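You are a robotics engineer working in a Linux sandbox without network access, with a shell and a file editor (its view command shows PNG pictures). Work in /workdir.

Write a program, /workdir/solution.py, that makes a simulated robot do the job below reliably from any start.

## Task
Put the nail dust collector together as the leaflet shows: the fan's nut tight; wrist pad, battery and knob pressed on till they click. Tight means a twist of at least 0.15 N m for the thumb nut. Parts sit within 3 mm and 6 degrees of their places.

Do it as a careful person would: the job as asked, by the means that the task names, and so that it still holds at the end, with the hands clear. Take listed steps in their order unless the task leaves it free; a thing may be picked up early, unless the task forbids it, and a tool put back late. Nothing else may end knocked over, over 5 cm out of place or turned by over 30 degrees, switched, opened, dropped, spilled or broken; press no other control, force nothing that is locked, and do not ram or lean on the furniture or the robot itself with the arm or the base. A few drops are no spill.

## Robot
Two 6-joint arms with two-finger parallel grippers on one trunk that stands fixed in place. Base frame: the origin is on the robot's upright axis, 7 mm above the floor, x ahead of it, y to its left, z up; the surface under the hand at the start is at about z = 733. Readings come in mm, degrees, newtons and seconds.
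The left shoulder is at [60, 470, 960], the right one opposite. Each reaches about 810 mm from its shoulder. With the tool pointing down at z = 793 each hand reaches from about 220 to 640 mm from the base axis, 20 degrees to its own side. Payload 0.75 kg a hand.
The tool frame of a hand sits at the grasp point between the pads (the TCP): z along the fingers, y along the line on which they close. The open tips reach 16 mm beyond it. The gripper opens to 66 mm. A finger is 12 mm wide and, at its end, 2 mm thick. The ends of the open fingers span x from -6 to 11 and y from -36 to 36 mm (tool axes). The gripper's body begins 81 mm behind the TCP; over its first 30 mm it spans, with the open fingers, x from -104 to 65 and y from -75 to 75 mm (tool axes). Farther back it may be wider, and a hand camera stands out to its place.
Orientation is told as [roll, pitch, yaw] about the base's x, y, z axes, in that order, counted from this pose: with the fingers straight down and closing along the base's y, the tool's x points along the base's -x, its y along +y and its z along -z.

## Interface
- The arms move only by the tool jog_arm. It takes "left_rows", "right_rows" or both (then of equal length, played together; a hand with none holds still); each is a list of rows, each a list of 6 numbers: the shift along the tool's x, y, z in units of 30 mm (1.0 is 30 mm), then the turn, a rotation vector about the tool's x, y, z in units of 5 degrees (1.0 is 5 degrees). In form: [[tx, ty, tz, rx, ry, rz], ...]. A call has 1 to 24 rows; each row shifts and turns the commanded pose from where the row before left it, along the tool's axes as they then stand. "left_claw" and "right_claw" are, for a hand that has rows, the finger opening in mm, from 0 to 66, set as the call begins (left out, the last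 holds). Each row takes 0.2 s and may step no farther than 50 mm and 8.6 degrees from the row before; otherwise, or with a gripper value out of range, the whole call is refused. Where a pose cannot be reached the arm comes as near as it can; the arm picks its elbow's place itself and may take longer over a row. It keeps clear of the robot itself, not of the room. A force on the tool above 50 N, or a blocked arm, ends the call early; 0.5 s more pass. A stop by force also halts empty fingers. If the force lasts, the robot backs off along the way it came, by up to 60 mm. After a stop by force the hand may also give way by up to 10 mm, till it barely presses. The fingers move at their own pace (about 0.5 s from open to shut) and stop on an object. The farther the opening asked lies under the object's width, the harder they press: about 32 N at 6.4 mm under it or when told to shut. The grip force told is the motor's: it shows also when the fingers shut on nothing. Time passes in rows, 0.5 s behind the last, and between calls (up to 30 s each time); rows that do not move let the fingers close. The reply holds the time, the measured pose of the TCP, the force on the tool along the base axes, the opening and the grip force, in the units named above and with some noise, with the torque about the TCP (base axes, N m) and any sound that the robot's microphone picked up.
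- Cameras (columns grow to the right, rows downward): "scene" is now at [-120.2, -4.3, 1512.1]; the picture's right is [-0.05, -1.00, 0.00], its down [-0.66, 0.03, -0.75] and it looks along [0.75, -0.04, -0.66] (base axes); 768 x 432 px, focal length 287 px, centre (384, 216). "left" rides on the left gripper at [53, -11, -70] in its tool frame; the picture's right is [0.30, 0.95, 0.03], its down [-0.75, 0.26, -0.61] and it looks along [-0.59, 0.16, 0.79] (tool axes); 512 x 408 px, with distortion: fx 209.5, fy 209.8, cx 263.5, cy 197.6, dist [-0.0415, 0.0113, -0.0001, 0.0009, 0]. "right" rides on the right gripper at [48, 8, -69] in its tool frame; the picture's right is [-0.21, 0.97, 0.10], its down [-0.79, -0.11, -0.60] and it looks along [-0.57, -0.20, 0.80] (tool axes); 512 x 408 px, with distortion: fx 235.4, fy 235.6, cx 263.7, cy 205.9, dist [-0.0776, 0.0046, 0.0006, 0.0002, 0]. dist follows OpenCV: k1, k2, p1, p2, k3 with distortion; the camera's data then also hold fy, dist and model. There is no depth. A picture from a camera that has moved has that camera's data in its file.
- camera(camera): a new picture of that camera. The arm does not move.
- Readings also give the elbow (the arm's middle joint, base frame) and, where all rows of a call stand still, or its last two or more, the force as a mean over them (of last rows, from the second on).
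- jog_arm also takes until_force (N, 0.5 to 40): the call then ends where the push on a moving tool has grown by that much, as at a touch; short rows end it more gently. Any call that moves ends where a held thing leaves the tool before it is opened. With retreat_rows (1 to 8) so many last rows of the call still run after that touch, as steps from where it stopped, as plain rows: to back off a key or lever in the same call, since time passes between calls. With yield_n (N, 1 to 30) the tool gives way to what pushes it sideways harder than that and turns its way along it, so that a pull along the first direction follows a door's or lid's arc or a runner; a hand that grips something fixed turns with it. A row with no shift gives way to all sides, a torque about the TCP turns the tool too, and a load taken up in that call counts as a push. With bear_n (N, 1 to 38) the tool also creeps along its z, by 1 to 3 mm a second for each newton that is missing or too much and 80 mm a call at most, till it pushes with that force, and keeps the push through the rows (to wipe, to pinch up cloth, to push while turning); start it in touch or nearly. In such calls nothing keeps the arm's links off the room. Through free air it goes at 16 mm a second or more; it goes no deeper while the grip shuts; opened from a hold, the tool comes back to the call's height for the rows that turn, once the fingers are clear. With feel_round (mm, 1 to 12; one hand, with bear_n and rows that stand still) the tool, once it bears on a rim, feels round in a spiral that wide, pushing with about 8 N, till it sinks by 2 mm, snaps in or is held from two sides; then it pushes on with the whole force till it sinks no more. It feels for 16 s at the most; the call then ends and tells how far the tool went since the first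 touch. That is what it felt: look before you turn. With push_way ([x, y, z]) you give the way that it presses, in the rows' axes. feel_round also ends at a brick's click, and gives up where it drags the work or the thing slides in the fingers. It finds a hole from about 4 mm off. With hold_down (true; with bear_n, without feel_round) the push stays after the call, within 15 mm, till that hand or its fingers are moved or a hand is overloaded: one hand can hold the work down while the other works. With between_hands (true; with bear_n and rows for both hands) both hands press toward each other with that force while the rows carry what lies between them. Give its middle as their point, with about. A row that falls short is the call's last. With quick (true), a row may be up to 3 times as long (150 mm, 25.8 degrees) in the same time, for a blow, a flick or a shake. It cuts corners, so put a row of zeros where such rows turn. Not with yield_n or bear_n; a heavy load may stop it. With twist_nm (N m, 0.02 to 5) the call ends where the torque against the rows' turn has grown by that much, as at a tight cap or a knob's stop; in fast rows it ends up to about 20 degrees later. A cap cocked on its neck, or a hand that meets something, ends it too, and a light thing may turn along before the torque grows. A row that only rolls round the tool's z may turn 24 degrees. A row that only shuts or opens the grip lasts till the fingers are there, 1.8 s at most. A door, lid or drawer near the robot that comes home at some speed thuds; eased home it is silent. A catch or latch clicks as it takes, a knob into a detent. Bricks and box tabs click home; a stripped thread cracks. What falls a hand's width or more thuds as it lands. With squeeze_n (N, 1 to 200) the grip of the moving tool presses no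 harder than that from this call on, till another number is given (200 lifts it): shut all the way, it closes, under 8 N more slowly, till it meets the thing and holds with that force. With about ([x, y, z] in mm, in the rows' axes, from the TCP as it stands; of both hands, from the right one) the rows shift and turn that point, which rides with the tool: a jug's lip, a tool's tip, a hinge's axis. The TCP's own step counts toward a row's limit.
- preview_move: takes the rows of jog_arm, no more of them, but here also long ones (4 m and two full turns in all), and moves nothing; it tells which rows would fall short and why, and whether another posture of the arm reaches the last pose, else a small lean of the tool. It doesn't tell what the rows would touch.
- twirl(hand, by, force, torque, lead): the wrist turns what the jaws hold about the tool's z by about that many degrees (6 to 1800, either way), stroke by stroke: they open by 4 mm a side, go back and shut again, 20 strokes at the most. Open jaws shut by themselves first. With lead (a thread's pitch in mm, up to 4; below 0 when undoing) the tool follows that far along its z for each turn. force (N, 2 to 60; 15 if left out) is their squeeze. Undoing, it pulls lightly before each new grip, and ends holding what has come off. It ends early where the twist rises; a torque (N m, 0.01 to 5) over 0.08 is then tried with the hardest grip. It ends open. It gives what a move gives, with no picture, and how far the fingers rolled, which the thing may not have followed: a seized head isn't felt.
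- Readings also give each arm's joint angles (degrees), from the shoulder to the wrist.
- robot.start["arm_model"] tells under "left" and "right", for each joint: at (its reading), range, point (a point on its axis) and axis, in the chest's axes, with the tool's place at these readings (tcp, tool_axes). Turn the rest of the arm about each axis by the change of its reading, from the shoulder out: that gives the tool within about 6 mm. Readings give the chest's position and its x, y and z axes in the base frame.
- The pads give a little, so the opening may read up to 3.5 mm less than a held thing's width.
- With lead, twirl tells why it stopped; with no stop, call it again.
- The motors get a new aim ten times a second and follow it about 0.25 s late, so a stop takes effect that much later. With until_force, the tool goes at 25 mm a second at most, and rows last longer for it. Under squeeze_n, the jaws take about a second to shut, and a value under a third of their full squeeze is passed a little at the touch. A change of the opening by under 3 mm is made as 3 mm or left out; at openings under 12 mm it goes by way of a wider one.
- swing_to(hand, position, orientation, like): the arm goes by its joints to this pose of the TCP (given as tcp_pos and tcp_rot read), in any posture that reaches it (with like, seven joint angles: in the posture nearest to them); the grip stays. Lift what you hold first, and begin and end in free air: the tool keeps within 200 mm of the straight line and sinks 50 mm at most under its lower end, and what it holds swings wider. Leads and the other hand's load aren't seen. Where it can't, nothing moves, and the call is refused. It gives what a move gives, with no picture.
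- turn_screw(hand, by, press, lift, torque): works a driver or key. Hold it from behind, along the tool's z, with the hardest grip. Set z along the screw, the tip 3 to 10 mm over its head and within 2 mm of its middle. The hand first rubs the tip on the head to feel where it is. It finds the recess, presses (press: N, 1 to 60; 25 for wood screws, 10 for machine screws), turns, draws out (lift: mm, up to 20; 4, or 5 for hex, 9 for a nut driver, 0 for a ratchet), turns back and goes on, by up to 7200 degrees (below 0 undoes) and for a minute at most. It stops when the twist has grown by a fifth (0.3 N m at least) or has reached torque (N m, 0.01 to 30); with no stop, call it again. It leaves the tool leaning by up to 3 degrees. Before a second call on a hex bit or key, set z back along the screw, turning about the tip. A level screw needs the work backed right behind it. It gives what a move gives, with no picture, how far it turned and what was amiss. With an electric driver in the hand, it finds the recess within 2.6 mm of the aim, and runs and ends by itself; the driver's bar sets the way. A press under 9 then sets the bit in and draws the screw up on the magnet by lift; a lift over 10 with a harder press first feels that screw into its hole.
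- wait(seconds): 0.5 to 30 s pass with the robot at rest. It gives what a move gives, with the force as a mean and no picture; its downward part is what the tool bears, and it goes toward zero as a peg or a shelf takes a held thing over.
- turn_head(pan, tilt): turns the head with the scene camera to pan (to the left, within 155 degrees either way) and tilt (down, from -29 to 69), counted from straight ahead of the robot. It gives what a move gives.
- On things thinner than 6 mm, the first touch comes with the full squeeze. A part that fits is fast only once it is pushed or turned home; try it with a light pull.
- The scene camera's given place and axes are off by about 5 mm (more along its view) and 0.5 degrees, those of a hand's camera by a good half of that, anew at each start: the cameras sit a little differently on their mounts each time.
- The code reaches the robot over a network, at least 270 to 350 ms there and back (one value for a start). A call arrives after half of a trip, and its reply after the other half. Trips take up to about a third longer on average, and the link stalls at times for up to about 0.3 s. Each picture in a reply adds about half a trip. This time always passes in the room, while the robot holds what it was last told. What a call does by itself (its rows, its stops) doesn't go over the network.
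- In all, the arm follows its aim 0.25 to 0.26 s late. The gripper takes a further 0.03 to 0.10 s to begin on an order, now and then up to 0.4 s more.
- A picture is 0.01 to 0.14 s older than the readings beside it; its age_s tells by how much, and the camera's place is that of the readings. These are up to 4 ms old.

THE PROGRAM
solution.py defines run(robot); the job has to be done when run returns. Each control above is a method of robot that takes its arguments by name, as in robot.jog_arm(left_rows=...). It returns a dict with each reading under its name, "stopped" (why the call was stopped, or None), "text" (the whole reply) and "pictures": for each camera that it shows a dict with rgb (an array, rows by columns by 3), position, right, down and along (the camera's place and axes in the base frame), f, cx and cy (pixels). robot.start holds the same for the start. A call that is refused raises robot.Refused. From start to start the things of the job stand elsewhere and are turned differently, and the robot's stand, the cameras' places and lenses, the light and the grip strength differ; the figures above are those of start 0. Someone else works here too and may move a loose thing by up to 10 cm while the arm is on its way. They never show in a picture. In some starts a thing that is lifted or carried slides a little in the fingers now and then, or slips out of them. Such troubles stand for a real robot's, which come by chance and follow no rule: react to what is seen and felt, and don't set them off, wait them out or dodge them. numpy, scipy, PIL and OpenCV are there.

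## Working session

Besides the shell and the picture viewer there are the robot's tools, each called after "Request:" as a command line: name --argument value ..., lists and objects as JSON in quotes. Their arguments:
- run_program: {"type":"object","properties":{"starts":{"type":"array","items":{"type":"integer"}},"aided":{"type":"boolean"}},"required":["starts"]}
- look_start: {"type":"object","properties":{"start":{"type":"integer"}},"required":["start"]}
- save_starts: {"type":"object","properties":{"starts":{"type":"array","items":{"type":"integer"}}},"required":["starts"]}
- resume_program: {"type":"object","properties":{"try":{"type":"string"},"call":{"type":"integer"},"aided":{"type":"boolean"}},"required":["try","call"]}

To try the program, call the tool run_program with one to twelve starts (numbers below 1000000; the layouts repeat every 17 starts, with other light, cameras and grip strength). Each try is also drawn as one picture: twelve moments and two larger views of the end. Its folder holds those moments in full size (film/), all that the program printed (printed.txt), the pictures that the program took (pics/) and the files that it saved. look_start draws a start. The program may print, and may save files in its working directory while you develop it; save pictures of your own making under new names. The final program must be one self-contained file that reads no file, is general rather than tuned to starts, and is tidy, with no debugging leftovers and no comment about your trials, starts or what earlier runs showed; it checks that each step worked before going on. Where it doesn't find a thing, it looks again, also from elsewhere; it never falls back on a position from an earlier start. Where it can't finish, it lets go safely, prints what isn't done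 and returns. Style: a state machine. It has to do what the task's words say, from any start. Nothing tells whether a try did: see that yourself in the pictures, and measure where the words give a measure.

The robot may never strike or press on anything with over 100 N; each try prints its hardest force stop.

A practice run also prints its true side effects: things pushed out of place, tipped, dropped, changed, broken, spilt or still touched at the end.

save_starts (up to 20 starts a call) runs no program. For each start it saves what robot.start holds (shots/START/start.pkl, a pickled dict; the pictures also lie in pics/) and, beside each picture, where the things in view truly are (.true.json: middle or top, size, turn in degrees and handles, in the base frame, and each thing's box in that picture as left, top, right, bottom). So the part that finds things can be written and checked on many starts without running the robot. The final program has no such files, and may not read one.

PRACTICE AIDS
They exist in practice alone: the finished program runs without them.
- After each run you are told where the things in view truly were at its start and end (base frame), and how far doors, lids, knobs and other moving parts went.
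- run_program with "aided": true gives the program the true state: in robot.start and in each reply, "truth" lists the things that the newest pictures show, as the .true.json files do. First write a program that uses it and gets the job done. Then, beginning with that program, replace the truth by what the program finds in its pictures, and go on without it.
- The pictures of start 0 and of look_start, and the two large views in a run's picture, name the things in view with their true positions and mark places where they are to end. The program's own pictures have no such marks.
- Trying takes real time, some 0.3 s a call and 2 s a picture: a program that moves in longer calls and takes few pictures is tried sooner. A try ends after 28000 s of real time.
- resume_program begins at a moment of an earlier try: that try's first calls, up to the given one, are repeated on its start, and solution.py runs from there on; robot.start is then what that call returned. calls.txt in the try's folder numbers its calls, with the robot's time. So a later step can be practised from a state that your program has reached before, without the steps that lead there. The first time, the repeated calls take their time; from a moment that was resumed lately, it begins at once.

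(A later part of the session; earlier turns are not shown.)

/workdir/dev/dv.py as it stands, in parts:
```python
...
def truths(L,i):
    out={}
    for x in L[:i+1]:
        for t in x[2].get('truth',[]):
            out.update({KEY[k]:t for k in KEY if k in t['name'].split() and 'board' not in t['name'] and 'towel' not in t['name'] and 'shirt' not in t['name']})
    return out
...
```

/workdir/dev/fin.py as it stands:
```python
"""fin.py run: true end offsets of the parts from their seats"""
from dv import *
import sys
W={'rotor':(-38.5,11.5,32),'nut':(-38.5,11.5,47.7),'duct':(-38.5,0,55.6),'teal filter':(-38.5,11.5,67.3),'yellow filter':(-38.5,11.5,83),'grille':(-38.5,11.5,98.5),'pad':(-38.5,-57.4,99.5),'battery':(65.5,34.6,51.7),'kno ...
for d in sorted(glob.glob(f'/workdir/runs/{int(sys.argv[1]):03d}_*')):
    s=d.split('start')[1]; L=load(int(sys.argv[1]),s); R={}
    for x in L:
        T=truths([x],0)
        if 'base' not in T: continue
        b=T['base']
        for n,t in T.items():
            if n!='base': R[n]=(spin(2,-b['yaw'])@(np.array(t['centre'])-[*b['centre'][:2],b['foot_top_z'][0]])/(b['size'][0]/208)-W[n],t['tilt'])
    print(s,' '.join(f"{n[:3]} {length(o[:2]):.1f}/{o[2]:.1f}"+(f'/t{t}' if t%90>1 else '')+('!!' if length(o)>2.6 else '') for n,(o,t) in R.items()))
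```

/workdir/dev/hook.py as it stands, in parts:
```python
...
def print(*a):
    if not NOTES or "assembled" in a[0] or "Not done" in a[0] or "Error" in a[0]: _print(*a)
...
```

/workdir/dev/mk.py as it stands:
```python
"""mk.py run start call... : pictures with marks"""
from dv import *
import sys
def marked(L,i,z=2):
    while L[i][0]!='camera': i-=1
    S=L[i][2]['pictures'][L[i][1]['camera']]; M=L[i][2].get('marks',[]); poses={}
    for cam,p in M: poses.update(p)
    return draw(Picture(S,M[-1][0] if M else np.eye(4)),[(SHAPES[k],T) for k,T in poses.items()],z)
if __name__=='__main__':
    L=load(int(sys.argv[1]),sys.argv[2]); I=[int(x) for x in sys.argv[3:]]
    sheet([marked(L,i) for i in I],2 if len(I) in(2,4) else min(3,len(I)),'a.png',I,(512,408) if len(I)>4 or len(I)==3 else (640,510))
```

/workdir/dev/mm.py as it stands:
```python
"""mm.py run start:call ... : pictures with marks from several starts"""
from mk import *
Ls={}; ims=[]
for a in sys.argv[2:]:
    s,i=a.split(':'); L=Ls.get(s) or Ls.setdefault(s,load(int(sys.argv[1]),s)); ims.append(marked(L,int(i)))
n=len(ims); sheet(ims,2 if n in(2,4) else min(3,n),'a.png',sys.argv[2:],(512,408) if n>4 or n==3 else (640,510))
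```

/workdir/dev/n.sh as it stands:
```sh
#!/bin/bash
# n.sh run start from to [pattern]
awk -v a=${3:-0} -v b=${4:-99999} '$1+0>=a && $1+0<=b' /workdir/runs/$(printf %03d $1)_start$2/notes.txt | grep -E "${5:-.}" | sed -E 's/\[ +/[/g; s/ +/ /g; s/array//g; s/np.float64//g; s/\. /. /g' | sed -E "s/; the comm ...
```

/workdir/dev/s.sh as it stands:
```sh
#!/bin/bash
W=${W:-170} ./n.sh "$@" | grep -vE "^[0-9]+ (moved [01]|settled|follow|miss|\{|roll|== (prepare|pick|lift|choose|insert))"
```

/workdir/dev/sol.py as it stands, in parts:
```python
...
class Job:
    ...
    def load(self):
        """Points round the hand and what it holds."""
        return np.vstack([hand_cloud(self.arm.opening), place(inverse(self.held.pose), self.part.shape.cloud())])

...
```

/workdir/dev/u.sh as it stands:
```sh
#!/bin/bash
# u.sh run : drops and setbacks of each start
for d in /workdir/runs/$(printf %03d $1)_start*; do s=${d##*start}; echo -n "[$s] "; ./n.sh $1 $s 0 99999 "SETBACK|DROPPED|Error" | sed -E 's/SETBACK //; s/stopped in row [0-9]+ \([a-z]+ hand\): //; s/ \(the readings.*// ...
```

Request:
run_program --starts '[107,108,109,110,111,112,113,114,115,116,117,118]' --aided true

```text
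start 107: the program ran to its end; ended at 1525 s after 599 calls; force stops 0; side effects: none; picture: runs/044_start107/film.png
truly, at the start (base frame, mm): dust collector base middle [350.0, -159.0, 763.0], turned 15.0 degrees; black fan rotor middle [562.0, 35.0, 752.0], turned 172.0 degrees; white fan duct middle [618.0, 172.0, 780.0], turned -30.0 degrees; teal carbon filter middle [354.0, -504.0, 751.0], turned 89.0 degrees; yellow pleated filter middle [312.0, -349.0, 751.0], turned 150.0 degrees; metal grille middle [533.0, -366.0, 751.0], turned -40.0 degrees; thumb nut middle [345.0, 93.0, 749.0], turned -116.0 degrees; pink wrist pad middle [521.0, -521.0, 760.0], turned -95.0 degrees; blue battery pack middle [388.0, 291.0, 754.0], turned 73.0 degrees; black speed knob middle [606.0, -573.0, 746.0], turned -180.0 degrees; duct board middle [463.0, 176.0, 744.0], turned -98.0 degrees; filter board middle [428.0, -450.0, 746.0], turned -95.0 degrees; leaflet middle [761.0, -200.0, 870.0], turned -94.0 degrees
truly, at the end (base frame, mm): dust collector base middle [340.0, -163.0, 763.0], turned 15.0 degrees; white fan duct middle [303.0, -172.0, 792.0], turned 15.0 degrees; yellow pleated filter middle [301.0, -162.0, 818.0], turned -165.0 degrees; metal grille middle [301.0, -161.0, 833.0], turned 15.0 degrees; pink wrist pad middle [317.0, -226.0, 834.0], turned 15.0 degrees; blue battery pack middle [393.0, -114.0, 789.0], turned 14.0 degrees; black speed knob middle [410.0, -180.0, 785.0], turned -31.0 degrees; filter board middle [427.0, -450.0, 746.0], turned -95.0 degrees; duct board middle [455.0, 167.0, 745.0], turned -98.0 degrees
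The collector is assembled.

start 108: the program ran to its end; ended at 1252 s after 511 calls; force stops 0; side effects: none; picture: runs/044_start108/film.png
truly, at the start (base frame, mm): dust collector base middle [449.0, -117.0, 770.0], turned -86.0 degrees; black fan rotor middle [574.0, 60.0, 759.0], turned -68.0 degrees; white fan duct middle [599.0, 241.0, 787.0], turned -68.0 degrees; teal carbon filter middle [292.0, -309.0, 756.0], turned 78.0 degrees; yellow pleated filter middle [355.0, -436.0, 758.0], turned 85.0 degrees; metal grille middle [527.0, -355.0, 758.0], turned 2.0 degrees; thumb nut middle [287.0, -28.0, 751.0], turned 42.0 degrees; pink wrist pad middle [497.0, -489.0, 765.0], turned 79.0 degrees; blue battery pack middle [412.0, 303.0, 761.0], turned -26.0 degrees; black speed knob middle [623.0, -409.0, 753.0], turned -129.0 degrees; duct board middle [477.0, 174.0, 752.0], turned -91.0 degrees; filter board middle [436.0, -409.0, 753.0], turned -100.0 degrees
truly, at the end (base frame, mm): dust collector base middle [441.0, -123.0, 770.0], turned -83.0 degrees; white fan duct middle [437.0, -86.0, 798.0], turned -84.0 degrees; yellow pleated filter middle [448.0, -85.0, 824.0], turned 96.0 degrees; metal grille middle [448.0, -85.0, 839.0], turned 96.0 degrees; pink wrist pad middle [382.0, -92.0, 841.0], turned 96.0 degrees; blue battery pack middle [481.0, -182.0, 795.0], turned -84.0 degrees; black speed knob middle [415.0, -189.0, 792.0], turned -63.0 degrees; filter board middle [436.0, -409.0, 753.0], turned -100.0 degrees; duct board middle [477.0, 174.0, 752.0], turned -91.0 degrees
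The collector is assembled.

start 109: the program ran to its end; ended at 1382 s after 563 calls; force stops 0; side effects: none; picture: runs/044_start109/film.png
truly, at the start (base frame, mm): dust collector base middle [368.0, -100.0, 772.0], turned 108.0 degrees; black fan rotor middle [578.0, 143.0, 761.0], turned 144.0 degrees; white fan duct middle [488.0, 333.0, 789.0], turned 140.0 degrees; teal carbon filter middle [381.0, -331.0, 759.0], turned -166.0 degrees; yellow pleated filter middle [425.0, -467.0, 759.0], turned -77.0 degrees; metal grille middle [546.0, -218.0, 758.0], turned -69.0 degrees; thumb nut middle [378.0, 127.0, 758.0], turned 135.0 degrees; pink wrist pad middle [550.0, -299.0, 767.0], turned 161.0 degrees; blue battery pack middle [340.0, 182.0, 763.0], turned -31.0 degrees; black speed knob middle [667.0, -406.0, 754.0], turned -105.0 degrees; duct board middle [465.0, 215.0, 753.0], turned -89.0 degrees; filter board middle [486.0, -379.0, 755.0], turned -76.0 degrees; teal towel middle [765.0, 373.0, 774.0], its own corners [[735.0, 499.0, 747.0], [779.0, 362.0, 747.0], [872.0, 294.0, 747.0], [738.0, 434.0, 811.0]], 17% lying open
truly, at the end (base frame, mm): dust collector base middle [368.0, -106.0, 772.0], turned 95.0 degrees; white fan duct middle [371.0, -143.0, 800.0], turned 95.0 degrees; yellow pleated filter middle [359.0, -144.0, 826.0], turned -85.0 degrees; metal grille middle [360.0, -143.0, 841.0], turned -85.0 degrees; pink wrist pad middle [425.0, -138.0, 842.0], turned -85.0 degrees; blue battery pack middle [329.0, -45.0, 797.0], turned 96.0 degrees; black speed knob middle [395.0, -40.0, 794.0], turned -107.0 degrees; filter board middle [486.0, -379.0, 755.0], turned -76.0 degrees; duct board middle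 [465.0, 215.0, 753.0], turned -89.0 degrees
The collector is assembled.

start 110: the program ran to its end; ended at 1638 s after 636 calls; force stops 0; side effects: none; picture: runs/044_start110/film.png
truly, at the start (base frame, mm): dust collector base middle [458.0, -79.0, 757.0], turned -163.0 degrees; black fan rotor middle [546.0, 130.0, 746.0], turned -13.0 degrees; white fan duct middle [641.0, 305.0, 773.0], turned -51.0 degrees; teal carbon filter middle [418.0, -465.0, 744.0], turned -166.0 degrees; yellow pleated filter middle [392.0, -347.0, 744.0], turned 111.0 degrees; metal grille middle [561.0, -332.0, 744.0], turned -5.0 degrees; thumb nut middle [337.0, 128.0, 737.0], turned -88.0 degrees; pink wrist pad middle [617.0, -205.0, 747.0], turned 14.0 degrees; blue battery pack middle [458.0, 320.0, 747.0], turned -155.0 degrees; black speed knob middle [695.0, -477.0, 740.0], turned 166.0 degrees; duct board middle [505.0, 177.0, 738.0], turned -91.0 degrees; filter board middle [489.0, -397.0, 740.0], turned -81.0 degrees
truly, at the end (base frame, mm): dust collector base middle [360.0, -96.0, 757.0], turned 171.0 degrees; white fan duct middle [397.0, -102.0, 786.0], turned 171.0 degrees; yellow pleated filter middle [394.0, -113.0, 812.0], turned 171.0 degrees; metal grille middle [395.0, -112.0, 828.0], turned -9.0 degrees; pink wrist pad middle [406.0, -47.0, 829.0], turned 171.0 degrees; blue battery pack middle [290.0, -120.0, 782.0], turned -10.0 degrees; black speed knob middle [301.0, -52.0, 779.0], turned 157.0 degrees; filter board middle [489.0, -397.0, 740.0], turned -81.0 degrees
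The collector is assembled.

start 111: the program ran to its end; ended at 1361 s after 537 calls; force stops 1, the hardest at 55 N; side effects: none; picture: runs/044_start111/film.png
truly, at the start (base frame, mm): dust collector base middle [370.0, 97.0, 768.0], turned -118.0 degrees; black fan rotor middle [439.0, 290.0, 757.0], turned -79.0 degrees; white fan duct middle [501.0, 506.0, 784.0], turned 54.0 degrees; teal carbon filter middle [342.0, -139.0, 755.0], turned 87.0 degrees; yellow pleated filter middle [356.0, -309.0, 755.0], turned -39.0 degrees; metal grille middle [474.0, -150.0, 755.0], turned -177.0 degrees; thumb nut middle [463.0, -304.0, 753.0], turned 118.0 degrees; pink wrist pad middle [557.0, -283.0, 763.0], turned 70.0 degrees; blue battery pack middle [275.0, 398.0, 759.0], turned -30.0 degrees; black speed knob middle [262.0, 329.0, 756.0], turned 156.0 degrees; filter board middle [413.0, -204.0, 750.0], turned -86.0 degrees; duct board middle [375.0, 386.0, 748.0], turned -90.0 degrees; leaflet middle [690.0, 127.0, 874.0], turned -81.0 degrees
truly, at the end (base frame, mm): dust collector base middle [353.0, 108.0, 768.0], turned -126.0 degrees; white fan duct middle [375.0, 140.0, 798.0], turned -126.0 degrees; yellow pleated filter middle [385.0, 133.0, 825.0], turned -126.0 degrees; metal grille middle [385.0, 133.0, 840.0], turned -126.0 degrees; pink wrist pad middle [329.0, 173.0, 842.0], turned 55.0 degrees; blue battery pack middle [343.0, 35.0, 794.0], turned -124.0 degrees; black speed knob middle [286.0, 75.0, 791.0], turned -164.0 degrees; duct board middle [375.0, 386.0, 748.0], turned -90.0 degrees; filter board middle [413.0, -204.0, 750.0], turned -86.0 degrees
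The collector is assembled.

start 112: the program ran to its end; ended at 1993 s after 752 calls; force stops 0; side effects: none; picture: runs/044_start112/film.png
truly, at the start (base frame, mm): dust collector base middle [500.0, -65.0, 765.0], turned 86.0 degrees; black fan rotor middle [572.0, 149.0, 754.0], turned 71.0 degrees; white fan duct middle [561.0, 340.0, 783.0], turned 131.0 degrees; teal carbon filter middle [468.0, -423.0, 752.0], turned 8.0 degrees; yellow pleated filter middle [387.0, -298.0, 752.0], turned 102.0 degrees; metal grille middle [569.0, -249.0, 752.0], turned 10.0 degrees; thumb nut middle [475.0, 138.0, 751.0], turned -101.0 degrees; pink wrist pad middle [678.0, -404.0, 760.0], turned -68.0 degrees; blue battery pack middle [400.0, 267.0, 756.0], turned -83.0 degrees; black speed knob middle [594.0, -420.0, 753.0], turned -51.0 degrees; duct board middle [517.0, 215.0, 746.0], turned -88.0 degrees
truly, at the end (base frame, mm): dust collector base middle [485.0, -78.0, 765.0], turned 70.0 degrees; white fan duct middle [473.0, -115.0, 794.0], turned 70.0 degrees; yellow pleated filter middle [462.0, -111.0, 820.0], turned 70.0 degrees; metal grille middle [462.0, -111.0, 836.0], turned 70.0 degrees; pink wrist pad middle [525.0, -134.0, 837.0], turned 71.0 degrees; blue battery pack middle [475.0, -6.0, 790.0], turned 70.0 degrees; black speed knob middle [539.0, -29.0, 787.0], turned -95.0 degrees; filter board middle [522.0, -342.0, 748.0], turned -78.0 degrees; duct board middle [514.0, 214.0, 746.0], turned -90.0 degrees
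The collector is assembled.

start 113: the program ran to its end; ended at 1486 s after 630 calls; force stops 0; side effects: none; picture: runs/044_start113/film.png
truly, at the start (base frame, mm): dust collector base middle [438.0, -78.0, 765.0], turned -174.0 degrees; black fan rotor middle [592.0, 137.0, 754.0], turned -125.0 degrees; white fan duct middle [630.0, 324.0, 782.0], turned -26.0 degrees; teal carbon filter middle [468.0, -247.0, 752.0], turned -16.0 degrees; yellow pleated filter middle [425.0, -400.0, 752.0], turned 92.0 degrees; metal grille middle [658.0, -201.0, 749.0], turned 110.0 degrees; thumb nut middle [373.0, 52.0, 745.0], turned 108.0 degrees; pink wrist pad middle [560.0, -413.0, 760.0], turned -6.0 degrees; blue battery pack middle [406.0, 237.0, 756.0], turned -126.0 degrees; black speed knob middle [710.0, -404.0, 747.0], turned 18.0 degrees; duct board middle [513.0, 237.0, 746.0], turned -102.0 degrees; filter board middle [530.0, -370.0, 748.0], turned -97.0 degrees
truly, at the end (base frame, mm): dust collector base middle [435.0, -88.0, 765.0], turned -179.0 degrees; white fan duct middle [473.0, -87.0, 793.0], turned -179.0 degrees; yellow pleated filter middle [473.0, -99.0, 822.0], turned -179.0 degrees; metal grille middle [472.0, -99.0, 837.0], turned -179.0 degrees; pink wrist pad middle [472.0, -32.0, 836.0], turned 1.0 degrees; blue battery pack middle [370.0, -124.0, 790.0], turned -1.0 degrees; black speed knob middle [370.0, -55.0, 787.0], turned 19.0 degrees; filter board middle [530.0, -370.0, 748.0], turned -97.0 degrees; duct board middle [513.0, 237.0, 746.0], turned -102.0 degrees
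The collector is assembled.

start 114: the program ran to its end; ended at 1367 s after 560 calls; force stops 0; side effects: none; picture: runs/044_start114/film.png
truly, at the start (base frame, mm): dust collector base middle [546.0, -40.0, 770.0], turned -85.0 degrees; black fan rotor middle [639.0, 132.0, 759.0], turned 35.0 degrees; white fan duct middle [642.0, 370.0, 788.0], turned -41.0 degrees; teal carbon filter middle [367.0, -254.0, 757.0], turned 66.0 degrees; yellow pleated filter middle [411.0, -455.0, 757.0], turned -175.0 degrees; metal grille middle [569.0, -263.0, 757.0], turned -21.0 degrees; thumb nut middle [378.0, -19.0, 750.0], turned -64.0 degrees; pink wrist pad middle [588.0, -436.0, 765.0], turned -104.0 degrees; blue battery pack middle [505.0, 327.0, 761.0], turned 91.0 degrees; black speed knob middle [731.0, -353.0, 752.0], turned -31.0 degrees
truly, at the end (base frame, mm): dust collector base middle [382.0, -19.0, 770.0], turned -39.0 degrees; white fan duct middle [352.0, 5.0, 799.0], turned -39.0 degrees; yellow pleated filter middle [360.0, 13.0, 826.0], turned 141.0 degrees; metal grille middle [359.0, 14.0, 842.0], turned -39.0 degrees; pink wrist pad middle [317.0, -39.0, 843.0], turned -39.0 degrees; blue battery pack middle [454.0, -33.0, 796.0], turned -41.0 degrees; black speed knob middle [411.0, -87.0, 792.0], turned 40.0 degrees; filter board middle [523.0, -363.0, 753.0], turned -83.0 degrees
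The collector is assembled.

start 115: the program ran to its end; ended at 3845 s after 1229 calls; force stops 0; side effects: none; picture: runs/044_start115/film.png
truly, at the start (base frame, mm): dust collector base middle [416.0, -9.0, 769.0], turned 179.0 degrees; black fan rotor middle [539.0, 185.0, 758.0], turned 82.0 degrees; white fan duct middle [462.0, 372.0, 787.0], turned -76.0 degrees; teal carbon filter middle [387.0, -208.0, 756.0], turned 84.0 degrees; yellow pleated filter middle [401.0, -375.0, 756.0], turned 89.0 degrees; metal grille middle [529.0, -226.0, 756.0], turned 96.0 degrees; thumb nut middle [267.0, 64.0, 749.0], turned -80.0 degrees; pink wrist pad middle [520.0, -387.0, 765.0], turned -139.0 degrees; blue battery pack middle [309.0, 350.0, 760.0], turned 123.0 degrees; black speed knob middle [607.0, -313.0, 755.0], turned 116.0 degrees; duct board middle [408.0, 269.0, 749.0], turned -86.0 degrees; filter board middle [453.0, -291.0, 751.0], turned -88.0 degrees
truly, at the end (base frame, mm): dust collector base middle [351.0, -32.0, 769.0], turned 166.0 degrees; white fan duct middle [390.0, -42.0, 799.0], turned 166.0 degrees; yellow pleated filter middle [387.0, -54.0, 827.0], turned 166.0 degrees; metal grille middle [386.0, -53.0, 843.0], turned -14.0 degrees; pink wrist pad middle [520.0, -387.0, 765.0], turned -139.0 degrees; blue battery pack middle [309.0, 349.0, 760.0], turned 123.0 degrees; black speed knob middle [607.0, -313.0, 755.0], turned 116.0 degrees; filter board middle [453.0, -291.0, 751.0], turned -88.0 degrees; duct board middle [408.0, 269.0, 749.0], turned -86.0 degrees
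Not done: pad, battery, knob, grille

start 116: the program ran to its end; ended at 1396 s after 563 calls; force stops 0; side effects: none; picture: runs/044_start116/film.png
truly, at the start (base frame, mm): dust collector base middle [457.0, -75.0, 769.0], turned -79.0 degrees; black fan rotor middle [522.0, 126.0, 758.0], turned -4.0 degrees; white fan duct middle [481.0, 379.0, 785.0], turned 25.0 degrees; teal carbon filter middle [357.0, -456.0, 756.0], turned -86.0 degrees; yellow pleated filter middle [506.0, -281.0, 756.0], turned 174.0 degrees; metal grille middle [342.0, -308.0, 756.0], turned 107.0 degrees; thumb nut middle [309.0, 56.0, 749.0], turned -80.0 degrees; pink wrist pad middle [526.0, -458.0, 766.0], turned 92.0 degrees; blue battery pack middle [404.0, 207.0, 760.0], turned -177.0 degrees; black speed knob middle [483.0, -465.0, 757.0], turned 173.0 degrees; duct board middle [460.0, 204.0, 750.0], turned -85.0 degrees; filter board middle [424.0, -396.0, 752.0], turned -88.0 degrees; leaflet middle [737.0, -158.0, 875.0], turned -95.0 degrees
truly, at the end (base frame, mm): dust collector base middle [388.0, -79.0, 769.0], turned -80.0 degrees; white fan duct middle [380.0, -42.0, 798.0], turned -79.0 degrees; yellow pleated filter middle [391.0, -40.0, 825.0], turned -80.0 degrees; metal grille middle [391.0, -40.0, 840.0], turned 101.0 degrees; pink wrist pad middle [325.0, -52.0, 842.0], turned 101.0 degrees; blue battery pack middle [433.0, -138.0, 795.0], turned -80.0 degrees; black speed knob middle [366.0, -149.0, 791.0], turned 29.0 degrees; filter board middle [424.0, -396.0, 752.0], turned -88.0 degrees; duct board middle [460.0, 204.0, 750.0], turned -85.0 degrees
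The collector is assembled.

start 117: the program ran to its end; ended at 2414 s after 941 calls; force stops 0; side effects: none; picture: runs/044_start117/film.png
truly, at the start (base frame, mm): dust collector base middle [458.0, -110.0, 762.0], turned -177.0 degrees; black fan rotor middle [457.0, 124.0, 751.0], turned -11.0 degrees; white fan duct middle [498.0, 362.0, 778.0], turned 75.0 degrees; teal carbon filter middle [480.0, -308.0, 749.0], turned -173.0 degrees; yellow pleated filter middle [375.0, -499.0, 749.0], turned -20.0 degrees; metal grille middle [297.0, -367.0, 749.0], turned -93.0 degrees; thumb nut middle [374.0, 65.0, 742.0], turned -171.0 degrees; pink wrist pad middle [542.0, -441.0, 759.0], turned 97.0 degrees; blue battery pack middle [327.0, 288.0, 753.0], turned 33.0 degrees; black speed knob middle [464.0, -503.0, 750.0], turned -168.0 degrees; duct board middle [430.0, 214.0, 743.0], turned -90.0 degrees
truly, at the end (base frame, mm): dust collector base middle [352.0, -47.0, 762.0], turned 157.0 degrees; white fan duct middle [386.0, -62.0, 791.0], turned 157.0 degrees; yellow pleated filter middle [381.0, -73.0, 817.0], turned -23.0 degrees; metal grille middle [382.0, -72.0, 832.0], turned -23.0 degrees; pink wrist pad middle [408.0, -11.0, 833.0], turned 157.0 degrees; blue battery pack middle [280.0, -54.0, 787.0], turned -23.0 degrees; black speed knob middle [307.0, 9.0, 784.0], turned 125.0 degrees; filter board middle [436.0, -390.0, 745.0], turned -83.0 degrees; duct board middle [430.0, 214.0, 743.0], turned -90.0 degrees
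The collector is assembled.

start 118: the program ran to its end; ended at 1263 s after 531 calls; force stops 0; side effects: none; picture: runs/044_start118/film.png
truly, at the start (base frame, mm): dust collector base middle [420.0, -72.0, 765.0], turned 175.0 degrees; black fan rotor middle [573.0, 52.0, 754.0], turned 19.0 degrees; white fan duct middle [610.0, 270.0, 781.0], turned -59.0 degrees; teal carbon filter middle [341.0, -312.0, 752.0], turned -162.0 degrees; yellow pleated filter middle [488.0, -329.0, 752.0], turned 81.0 degrees; metal grille middle [344.0, -465.0, 752.0], turned 163.0 degrees; thumb nut middle [442.0, -438.0, 751.0], turned -119.0 degrees; pink wrist pad middle [517.0, -460.0, 762.0], turned 90.0 degrees; blue battery pack middle [391.0, 185.0, 756.0], turned 0.0 degrees; black speed knob middle [369.0, 54.0, 753.0], turned -31.0 degrees; filter board middle [418.0, -397.0, 748.0], turned -90.0 degrees; duct board middle [479.0, 168.0, 746.0], turned -96.0 degrees; leaflet middle [754.0, -101.0, 872.0], turned -95.0 degrees
truly, at the end (base frame, mm): dust collector base middle [413.0, -92.0, 765.0], turned 166.0 degrees; white fan duct middle [449.0, -102.0, 793.0], turned 166.0 degrees; yellow pleated filter middle [447.0, -113.0, 820.0], turned 166.0 degrees; metal grille middle [447.0, -112.0, 835.0], turned 166.0 degrees; pink wrist pad middle [462.0, -48.0, 836.0], turned -13.0 degrees; blue battery pack middle [343.0, -111.0, 790.0], turned -15.0 degrees; black speed knob middle [359.0, -45.0, 787.0], turned 16.0 degrees; filter board middle [418.0, -397.0, 748.0], turned -90.0 degrees
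The collector is assembled.
```

```bash
cd /workdir/dev && cp -r ../src src_044 && ./u.sh 44; python fin.py 44
```

```text
[107]  | 102 it is not where it was | 225 something is in the way x3
[108] 
[109] 
[110] 
[111]  | 42 it is not where it was | 421 the force on the tool passed its limit at 55 N | 494 it is not where it was
[112]  | 510 it does not go in | 518 it cannot be seated as it is held | 541 it is not where it was | 574 it does not go in | 581 it cannot be seated as it is held | 651 it is not where it was
[113] 
[114] 
[115]  | 407 it is not on its seat x4 | 564 it is not where it was | 690 not found | 763 no hand reaches it x3 | 935 it is not where it was | 1013 no hand reaches it x3 | 1143 not found x2 | 1208 no hand reaches it x2
[116]  | 41 it is not where it was | 292 the held thing left the tool | 512 it is not where it was
[117]  | 246 it does not go in x9 | 600 the collector is not where it was x3 | 653 the fingers have caught something else | 674 it cannot be seated as it is held | 709 the collector is not where it was x3 | 746 it does not go in | 883 it is not where it was
[118] 
107 rot 1.0/-0.1 duc 1.1/1.0 tea 0.9/0.7 yel 0.1/0.4 gri 0.9/0.4 nut 0.2/0.7 pad 1.5/0.4 bat 0.3/1.8/t2 kno 1.2/0.2
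108 rot 0.6/-0.8 duc 0.6/-0.5 tea 0.6/-0.7 yel 0.6/-0.8 gri 0.6/-0.7 nut 0.6/0.1 pad 1.1/0.3 bat 0.9/0.3 kno 1.0/-0.3
109 rot 1.1/0.1 duc 0.3/0.3 tea 1.2/-0.0 yel 1.2/-0.2 gri 1.1/-0.2 nut 0.2/-0.1 pad 1.6/-0.2 bat 0.9/1.1 kno 0.7/0.5
110 rot 1.1/-0.4 duc 0.3/0.5 tea 1.8/-0.0 yel 1.6/-0.4 gri 1.2/0.4 nut 0.5/0.2 pad 0.7/0.4 bat 1.4/0.3 kno 0.9/-0.3
111 rot 1.4/-0.3 duc 1.0/0.9 tea 0.7/0.1 yel 0.4/0.2 gri 0.4/-0.4 nut 0.3/0.8 pad 0.5/0.5 bat 1.2/0.8/t2 kno 0.2/0.3
112 rot 0.4/-0.5 duc 1.7/0.2 tea 0.4/-0.3 yel 1.4/-0.8 gri 1.4/-0.1 nut 0.4/-0.0 pad 1.0/-0.1 bat 0.3/0.0 kno 0.1/-0.5
113 rot 1.0/-0.4 duc 0.4/-0.5 tea 1.1/-0.0 yel 0.4/1.6/t2 gri 1.0/1.4/t2 nut 0.4/0.2 pad 1.0/-0.6 bat 1.7/0.3/t2 kno 0.3/-0.3
114 rot 1.2/0.0 duc 0.2/0.4 tea 1.6/0.7 yel 1.4/0.0 gri 0.4/0.5 nut 0.6/0.3 pad 1.1/0.5 bat 0.8/1.3 kno 0.3/-0.2
115 rot 1.1/0.2 duc 0.9/0.1 tea 1.0/0.1 yel 1.2/0.0 gri 0.4/0.1 nut 1.1/0.1 pad 409.2/-77.0/t2!! bat 391.0/-34.1!! kno 445.0/-36.5/t21!!
116 rot 0.4/-0.7 duc 1.5/-0.1 tea 1.0/-0.7 yel 1.7/-0.2 gri 1.7/-0.6 nut 0.4/-0.2 pad 0.8/0.5 bat 1.1/0.8 kno 0.4/-0.7
117 rot 0.2/-0.2 duc 0.7/0.8 tea 1.2/0.3 yel 1.6/-0.0 gri 0.2/-0.1 nut 0.2/0.5 pad 1.0/-0.1 bat 0.9/0.6/t2 kno 0.8/-0.0
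118 rot 0.6/-0.2 duc 1.0/-0.3 tea 0.4/0.3 yel 1.1/-0.0 gri 0.3/-0.1 nut 0.4/0.5 pad 1.7/-0.1 bat 1.8/0.6/t2 kno 1.2/-0.0
```

```bash
cd /workdir/dev && W=150 ./s.sh 44 115 385 470 | head -40; echo ...; W=150 ./s.sh 44 115 630 790 | head -50
```

```text
385 track grille 0.95 0.96 226 all 0.82 802 [0.1 -0.4 0 -0.3 0.2 0 ]
388 hold kept 0.84 0.84 180 [-0.1 -0.2 0.2 0 0 0.1] w 7.00
388 == carry grille right
388 == align grille right
389 view [-121.6 -122.2 77.1] 0.62
390 hold kept 0.87 0.87 180 [0.1 0.1 -0.2 0 0 0.3] w 7.00
390 track base 0.71 0.71 302 all 0.70 302 [1.2 2.4 -0.2 0 0 0.2]
390 host duct 0.64 167 [0.4 0 0 0 0 0.1]
393 hold kept 0.70 0.75 160 [7.7 0.1 1.1 -0.3 0.4 0 ] w 7.00
393 track base 0.80 0.80 156 all 0.50 488 [-0.5 -2.4 -0.2 0 0 -0.1]
393 host duct 0.38 284 [0.4 0 -0.1 0 0 -0.1]
397 leant [52 52 0] [0.2 -0.5 0 0.6 -0.3 0.1] [1.3 1.8 3.4]
398 entered [2.1 1.9 1.2 0.1 0.4 0 ] [-3.3 -4.6 1.7] (T([-27.2, 12.3, 101.6]), 1.0, 1)
399 sink [0.7 -1.3 0.5 -0.2 -0.1 0.2] [-5.9 -5.3 1.8] (T([-28.7, 10 , 101.6]), 1.0, 1)
400 hold kept 0.69 0.69 160 [-0.1 0.3 0.2 0 0 0.2] w 7.00
400 sunk [0.8 -1. 0.7 -0.2 -0.1 0.4] (T([-28.7, 10 , 101.6]), 1.0, 1)
401 in [0.7 -1.4 1.3 -0.3 -0.1 0.4] (T([-28.7, 10 , 101.6]), 1.0, 1)
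403 == check grille right
405 track base 0.70 0.71 286 all 0.71 286 [-0.7 -0.3 0 0 0 -0.1]
405 host duct 0.63 227 [0 -0.1 0 0 0 -0.1]
405 check 0.74 332 [-9.9 0.5 1.8 -0.4 3. -0.1] (T([-28.7, 10 , 100.6]), 0.0, 2)
407 track base 0.87 0.87 259 all 0.86 259 [-0.1 0.1 0 0 0 0.6]
407 host duct 0.87 182 [0.3 -0.2 0 0 0 -0.3]
407 check 0.63 326 [-9.5 0.7 -1. 0 0 -0.1] (T([-28.7, 10 , 100.6]), 0.0, 2)
407 SETBACK it is not on its seat
407 == recover grille right
411 == find grille right
413 recognise grille 0.39 331 332 [398.3 -53.4 93.9 0 0 -12.9] moved 46.01 True
415 recognise grille 0.97 60 332 [410.9 -68. 2.9 0.4 -0.2 77.2] moved 27.15 True
417 recognise grille 0.44 60 332 [570 -281.6 65.9 68.2 71. 71. ] moved 73.37 True
419 recognise grille 0.50 332 332 [384.1 -43.3 91.1 0 0 166.6] moved 7.66 True
422 recognise grille 0.00 0 318 [391.7 -43.2 93.2 0.1 -0.5 167.7] moved 405.55 True
424 recognise grille 0.82 327 328 [384.8 -43.7 90.3 0.1 0 167.4] moved 55.40 True
426 track grille 0.92 0.88 332 all 0.88 659 [-0.2 0 0.2 0.1 -0.2 -0.1]
426 near knob 0.45 110 [3.1 -7.7 -0.5 4.1 0 0 ]
426 near right board 0.53 239 [-2.2 5.9 -0.7 0 0 1.1]
426 plan 1.95 right tilt 9.78 skew (0, 0) at [5. 0 23.1]
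431 track grille 0.66 0.65 244 all 0.65 244 [1. -1.3 1.9 -0.1 0.2 0 ]
437 track grille 0.75 0.75 225 all 0.75 470 [0 0.3 -0.4 -0.3 -1.4 -0.1]
440 hold kept 0.64 0.64 180 [0 -0.4 -0.2 0 0 -0.2] w 7.00
...
630 recognise pad 0.71 66 66 [528. -373.1 8.9 0 0 41.3] moved 11.60 False
632 track pad 0.21 0.24 66 all 0.39 132 [0.2 0.9 2.5 0.3 0.1 -0.3]
634 track pad 0.20 0.24 63 all 0.37 130 [-0.3 -0.4 -1.5 0.4 0 0.1]
636 track pad 0.10 0.12 66 all 0.35 132 [0 0.1 -0.1 0.2 -0.2 -0.5]
638 track pad 0.13 0.13 65 all 0.34 132 [-0.2 -0.2 -0.8 0.3 0 0.1]
640 recognise pad 0.28 64 66 [330.5 -370.1 3.9 0 0 92.6] moved 80.57 False
642 recognise pad 0.33 66 78 [205. -150 6.2 0 0 90.6] moved 166.21 False
644 recognise pad 0.58 37 66 [300.6 -84.7 2.9 0 0.2 166.5] moved 20.15 False
646 recognise pad 0.44 66 80 [200.3 222.3 5.1 0 0 90.6] moved 178.41 False
648 recognise pad 0.46 66 66 [196.5 320 -1.6 0 0 90.6] moved 133.24 False
652 recognise pad 0.61 35 66 [249.7 339.8 3. 0.2 0.2 94.6] moved 130.73 False
655 recognise pad 0.10 66 66 [476.2 -477.4 2.6 0.1 0 94.5] moved 27.70 False
657 recognise pad 0.74 66 66 [527.8 -372.9 9.9 0 0 41.3] moved 113.46 False
659 recognise pad 0.24 69 87 [452.6 -57. 17.5 74.9 59.7 59.7] moved 42.88 False
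661 recognise pad 0.38 77 100 [418.7 38.3 33.7 19.5 178.9 0 ] moved 80.15 False
665 recognise pad 0.23 86 86 [536.7 232. 15.9 68.1 71.9 71.4] moved 68.27 False
667 recognise pad 0.15 60 66 [606. 577. 0.7 -0.4 2.9 6.4] moved 178.89 False
670 recognise pad 0.43 81 81 [788.5 -386.6 16.6 71.7 -65.4 -65.4] moved 161.46 False
672 recognise pad 0.42 100 100 [633.4 -170 35.4 123.8 130.7 0 ] moved 100.22 False
674 recognise pad 0.42 66 66 [649.9 -41.3 1.6 0 0 87.6] moved 49.71 False
676 recognise pad 0.26 66 80 [718. 223.4 3.9 -2. 2.4 81.7] moved 154.58 False
680 recognise pad 0.32 56 66 [568.5 285.3 2.6 0.3 -0.1 94.7] moved 73.09 False
682 recognise pad 0.00 0 66 [528.3 -372.8 9.2 0 -0.2 41.5] moved 830.37 False
685 track pad 0.09 0.25 66 all 0.20 66 [-0.7 -4.2 0.3 0.7 -0.2 -0.5]
688 track pad 0.00 0.22 66 all 0.15 66 [0 7.1 -0.8 -0.3 0 -0.1]
690 track pad 0.04 0.04 28 all 0.03 34 [0 0.6 0 0 0 -0.4]
690 SETBACK not found
690 == recover pad left
696 == find pad left
698 recognise pad 0.46 84 84 [522.8 -364.3 13.4 60.7 13. 44.5] moved 21.04 True
700 recognise pad 0.00 0 85 [409.2 20.2 83.3 0 0 165.9] moved 421.85 True
702 recognise pad 0.56 66 66 [528.9 -374.8 5.1 0 0 41.8] moved 21.32 False
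704 recognise pad 0.57 66 66 [528.6 -374.7 3.9 0 0 41.6] moved 11.63 False
706 recognise pad 0.57 66 66 [522.2 -380.3 4.1 0.3 -0.1 41.6] moved 5.27 False
708 recognise pad 0.44 66 66 [534.6 -370.4 3. 0 0 41.5] moved 27.55 False
710 track pad 0.16 0.20 65 all 0.35 132 [0.6 0.6 2.1 0.4 0 -0.1]
712 track pad 0.06 0.18 62 all 0.34 127 [7.8 0.9 2.4 0.4 2.3 -0.7]
714 track pad 0.17 0.26 66 all 0.28 132 [0.1 1. 1.9 0.5 0 -0.3]
716 recognise pad 0.27 66 66 [330.6 -369.9 3.7 -0.1 0.2 92.6] moved 80.81 False
718 recognise pad 0.33 66 66 [206.3 -173.7 8.9 0 0 90.6] moved 149.02 False
720 recognise pad 0.73 39 66 [370.2 -101.1 3. -0.2 0.6 167. ] moved 51.39 False
722 recognise pad 0.46 61 79 [200.4 188.5 4. -0.4 -0.3 90.7] moved 154.90 False
724 recognise pad 0.41 66 66 [197.1 294.1 -0.5 0 0 90.6] moved 125.21 False
728 recognise pad 0.19 58 58 [326.1 412.2 2.7 0 0 4.4] moved 38.25 False
731 recognise pad 0.36 46 66 [547.5 -392.8 2.8 0.3 0 41.9] moved 88.48 False
733 recognise pad 0.77 66 66 [528.2 -373. 9.8 0 0 41.2] moved 113.76 False
735 recognise pad 0.20 86 86 [500.8 -42. 17.6 62.5 -78.9 -78.9] moved 52.31 False
737 recognise pad 0.34 58 66 [424.6 46.9 2.9 0.6 -0.2 166.6] moved 70.22 False
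741 recognise pad 0.57 22 66 [528. -376.2 6.5 0 0 40.9] moved 647.99 False
743 recognise pad 0.16 60 66 [604.2 574.9 3. -0.2 3.7 6.5] moved 176.13 False
```

```bash
cd /workdir/dev && python mm.py 44 115:393 115:630 115:632 115:657 115:698 115:706; python - <<'E'
from dv import *
L=load(44,115); print(truths(L,632)['pad'])
E
```

```text
{'name': 'pink wrist pad', 'centre': [520.0, -387.0, 765.0], 'size': [118.0, 28.0, 33.0], 'yaw': -139.0, 'tilt': 2, 'foot_top_z': [747.0, 783.0]}
```

View /workdir/pics/a.png

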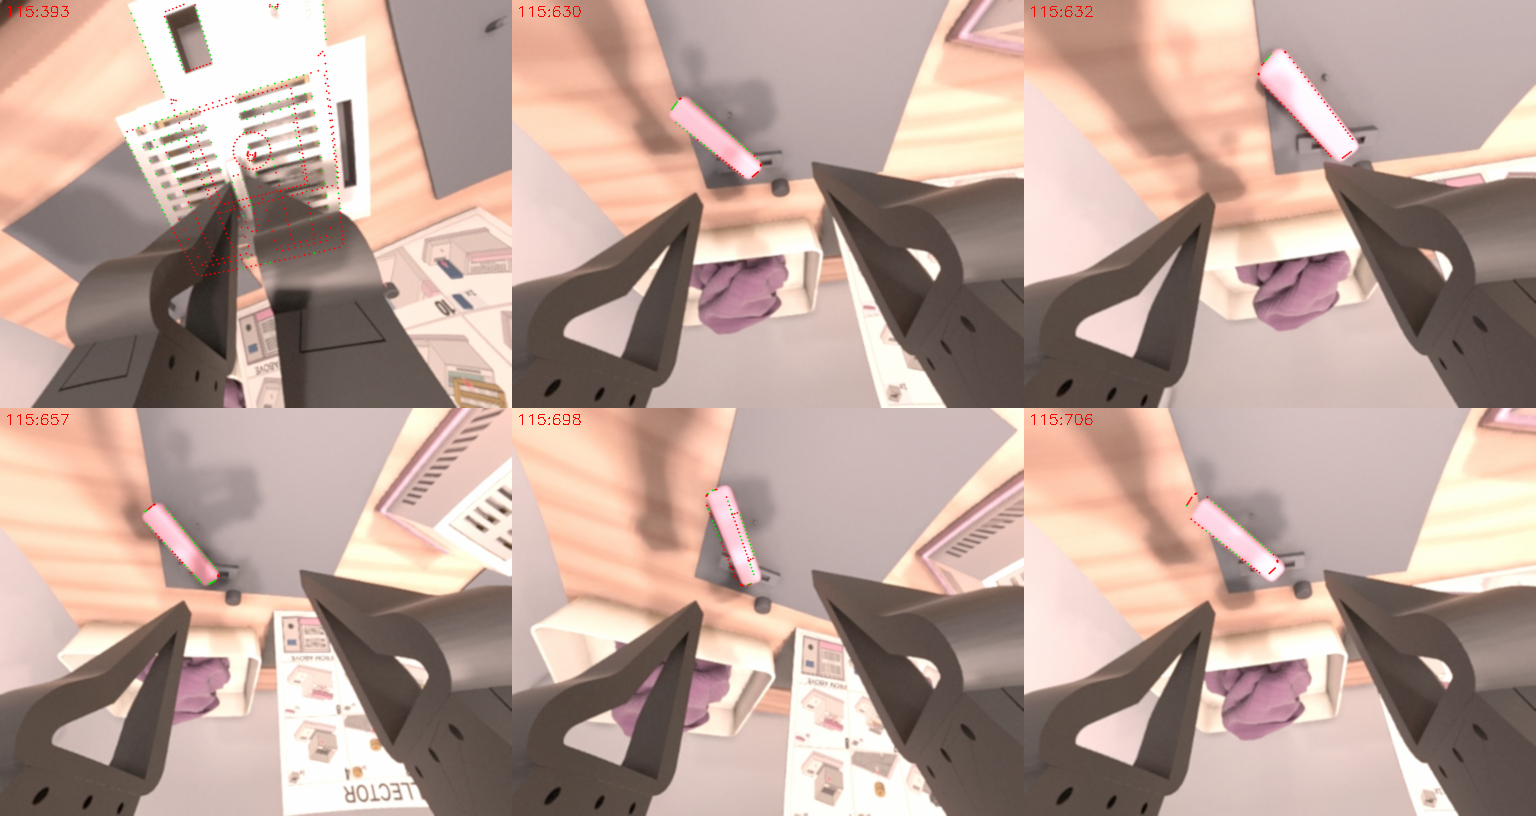

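```bash
cd /workdir/dev && W=130 ./s.sh 44 115 440 626 "hold|sunk|check|SETB|host|track base" | head -70; python - <<'E'
from dv import *
L=load(44,115); im=L[632][2]['pictures']['right']['rgb']; print(im[105,262:310:2].T); print(np.percentile(im,[50,90,99],axis=(0,1)))
im=L[706][2]['pictures']['right']['rgb']; print(im[112:150:2,215].T)
E
```

```text
440 hold kept 0.64 0.64 180 [0 -0.4 -0.2 0 0 -0.2] w 7.00
442 hold kept 0.83 0.83 180 [0.2 0.2 -0.3 0 0 0.1] w 7.00
442 track base 0.92 0.93 197 all 0.92 198 [0.7 0.8 -0.3 0 0 -0.3]
442 host duct 0.70 175 [-0.1 -0.1 -0.1 0 0 0 ]
445 hold kept 0.72 0.76 159 [7.4 0.1 1.9 0 0.6 -0.1] w 7.00
445 track base 0.72 0.72 90 all 0.72 285 [-0.9 0.3 0 0 0 0.2]
445 host duct 0.53 260 [0 0 0 0 0 0.1]
453 hold (0, 6) 0.67 0.82 181 [-7.2 0.2 -1.9 0.6 -1.2 0.3] w 7.00
453 sunk [-8.6 -2. 1.3 0.2 1.5 0.1] (T([-46.4, 8.6, 101.6]), 1.0, 0)
456 == check grille right
458 track base 0.67 0.68 260 all 0.69 260 [-0.5 -0.9 0.1 0 0 -0.2]
458 host duct 0.61 204 [0.2 0.1 0 0 0 0.1]
458 check 0.62 332 [-8.4 -0.4 1.6 2.1 2.1 0.4] (T([-45.7, 9.7, 100.6]), 1.0, 2)
460 track base 0.74 0.74 310 all 0.75 310 [0 0.1 0 0 0 -0.2]
460 host duct 0.75 215 [0.2 0.1 0 0 0 0.1]
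460 check 0.72 328 [8.3 0.5 0.3 -1.1 -2. 0.6] (T([-45.7, 9.7, 100.6]), 1.0, 2)
460 SETBACK it is not on its seat
480 hold kept 0.63 0.63 187 [0.1 0 -0.5 0 0.1 0.6] w 7.00
482 hold kept 0.78 0.78 188 [0.1 -0.1 0 0 0.1 -0.2] w 7.00
482 track base 0.72 0.73 257 all 0.74 257 [0.7 0.8 -0.2 0 0 0.3]
482 host duct 0.55 174 [0.8 0.1 -0.1 0 0 -0.2]
485 hold kept 0.68 0.72 169 [7.6 -0.1 -1.5 -0.4 0.4 -0.3] w 7.00
485 track base 0.75 0.75 156 all 0.69 412 [-0.8 -0.3 -0.1 0 0 0.3]
485 host duct 0.58 321 [0.1 0 -0.1 0 0 -0.1]
492 hold kept 0.78 0.78 170 [0 0.1 0.2 -0.1 0 0.1] w 7.00
492 sunk [0.1 -1.9 1.4 -0.4 0 0.3] (T([-29.6, 9.7, 101.6]), 1.0, 1)
495 == check grille right
497 track base 0.66 0.66 364 all 0.66 364 [-1. -0.6 0 0 0 -0.2]
497 host duct 0.59 238 [0.7 -0.1 0 0 0 -0.1]
497 check 0.75 298 [-7.5 0.4 -4.5 0 0 -0.4] (T([-29.6, 9.7, 100.6]), 0.0, 2)
499 track base 0.71 0.72 379 all 0.71 379 [-0.3 0.6 0 0 0 0.2]
499 host duct 0.62 301 [0.4 0.1 0 0 0 0 ]
499 check 0.67 332 [-8.1 1.5 -2.4 0 0 -0.6] (T([-29.6, 9.7, 100.6]), 0.0, 2)
499 SETBACK it is not on its seat
521 hold kept 0.78 0.78 202 [0.1 -0.2 0 0 0 0.8] w 7.00
524 hold (0, 0) 0.78 0.86 202 [0.2 0.2 -0.6 -0.3 -0.1 -0.4] w 7.00
524 track base 0.59 0.58 206 all 0.59 206 [-0.6 1.7 0 0 0 -1.1]
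524 host duct 0.36 170 [0.3 0.1 0 0 0 0 ]
527 hold kept 0.77 0.83 167 [13.3 -0.2 -7.2 0.1 0 -0.1] w 7.00
527 track base 0.72 0.72 121 all 0.63 328 [0.3 -0.1 0 0 0 0 ]
527 host duct 0.53 293 [0.1 0 0 0 0 0.1]
535 hold (0, 0) 0.77 0.90 202 [-13.2 -0.1 7.3 -0.6 -0.3 0.1] w 7.00
535 sunk [-13.4 -0.5 1.5 -0.3 0.2 -0.4] (T([-24.2, 12.1, 101.6]), 179.0, 0)
538 == check grille right
540 track base 0.85 0.86 249 all 0.85 249 [-0.3 0.4 0 0 0 0 ]
540 host duct 0.87 197 [0 -0.1 0 0 0 0 ]
540 check 0.66 332 [-14. 0.6 -1. 0 0 0.5] (T([-24.2, 12.1, 100.6]), -180.0, 2)
542 track base 0.76 0.76 311 all 0.77 311 [-1.1 -1.4 0.1 0 0 0.1]
542 host duct 0.68 210 [0.6 -0.1 0 0 0 -0.4]
542 check 0.72 332 [13.7 0.7 -1.9 0 0 1. ] (T([-24.2, 12.1, 100.6]), -180.0, 2)
542 SETBACK it is not on its seat
546 == check duct right
548 track base 0.52 0.53 188 all 0.53 188 [-0.2 0.3 0 0 0 0.9]
548 host base 0.53 188 [0 0 0 0 0 0.]
548 check 0.46 242 [-0.3 0.6 -0.1 0 0 -0.9] (T([-38.1, -0.4, 55.7]), -1.0, 0)
564 SETBACK it is not where it was
590 hold kept 0.88 0.88 234 [0 0 0.5 0.1 -0.1 0.1] w 7.00
592 hold kept 0.84 0.84 235 [0 0 0.1 0 -0.1 0 ] w 7.00
592 track base 0.79 0.79 136 all 0.79 136 [1.3 1.7 0 0 0 0.5]
592 host duct 0.60 136 [0 0 0 0 0 0.]
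595 hold kept 0.87 0.87 233 [0.1 0.2 -0.2 0 0 0 ] w 7.00
595 track base 0.81 0.81 75 all 0.79 216 [-0.6 -0.3 -0.1 0 0 0.2]
595 host duct 0.54 215 [0 0 0 0 0 -0.]
606 hold kept 0.89 0.89 233 [-0.1 -0.1 0.1 0 0 0 ] w 7.00
606 sunk [1.1 0 -2.5 -0.1 0.3 -0.1] (T([-39.3, 12.3, 98.6]), -180.0, 0)
609 == check grille right
611 track base 0.52 0.52 427 all 0.52 427 [-0.3 -1.5 0 0 0 -0.9]
611 host duct 0.43 264 [-0.4 0 0 0 0 0.4]
611 check 0.58 327 [-0.7 -0.2 -3.5 0.3 -0.2 0.6] (T([-38.1, 11.6, 98.6]), -180.0, 0)
[[247 255 255 255 255 255 255 254 255 255 255 253 255 255 255 255 255 255 255 255 255 238 154 142]
 [141 158 179 198 218 231 238 242 246 247 248 246 249 248 249 250 252 253 248 235 219 176 109 115]
 [157 178 199 218 237 248 254 255 254 255 255 254 255 255 255 255 255 255 255 252 237 187 111 112]]
[[172. 144. 136.]
 [255. 213. 199.]
 [255. 255. 254.]]
[[109 115 176 240 255 255 255 255 254 255 254 254 253 255 255 255 255 255 240]
 [ 92  86 108 144 177 207 220 227 213 203 196 193 192 194 193 191 187 172 151]
 [ 89  85 114 158 196 227 240 246 234 223 215 214 212 213 213 212 208 192 165]]
```

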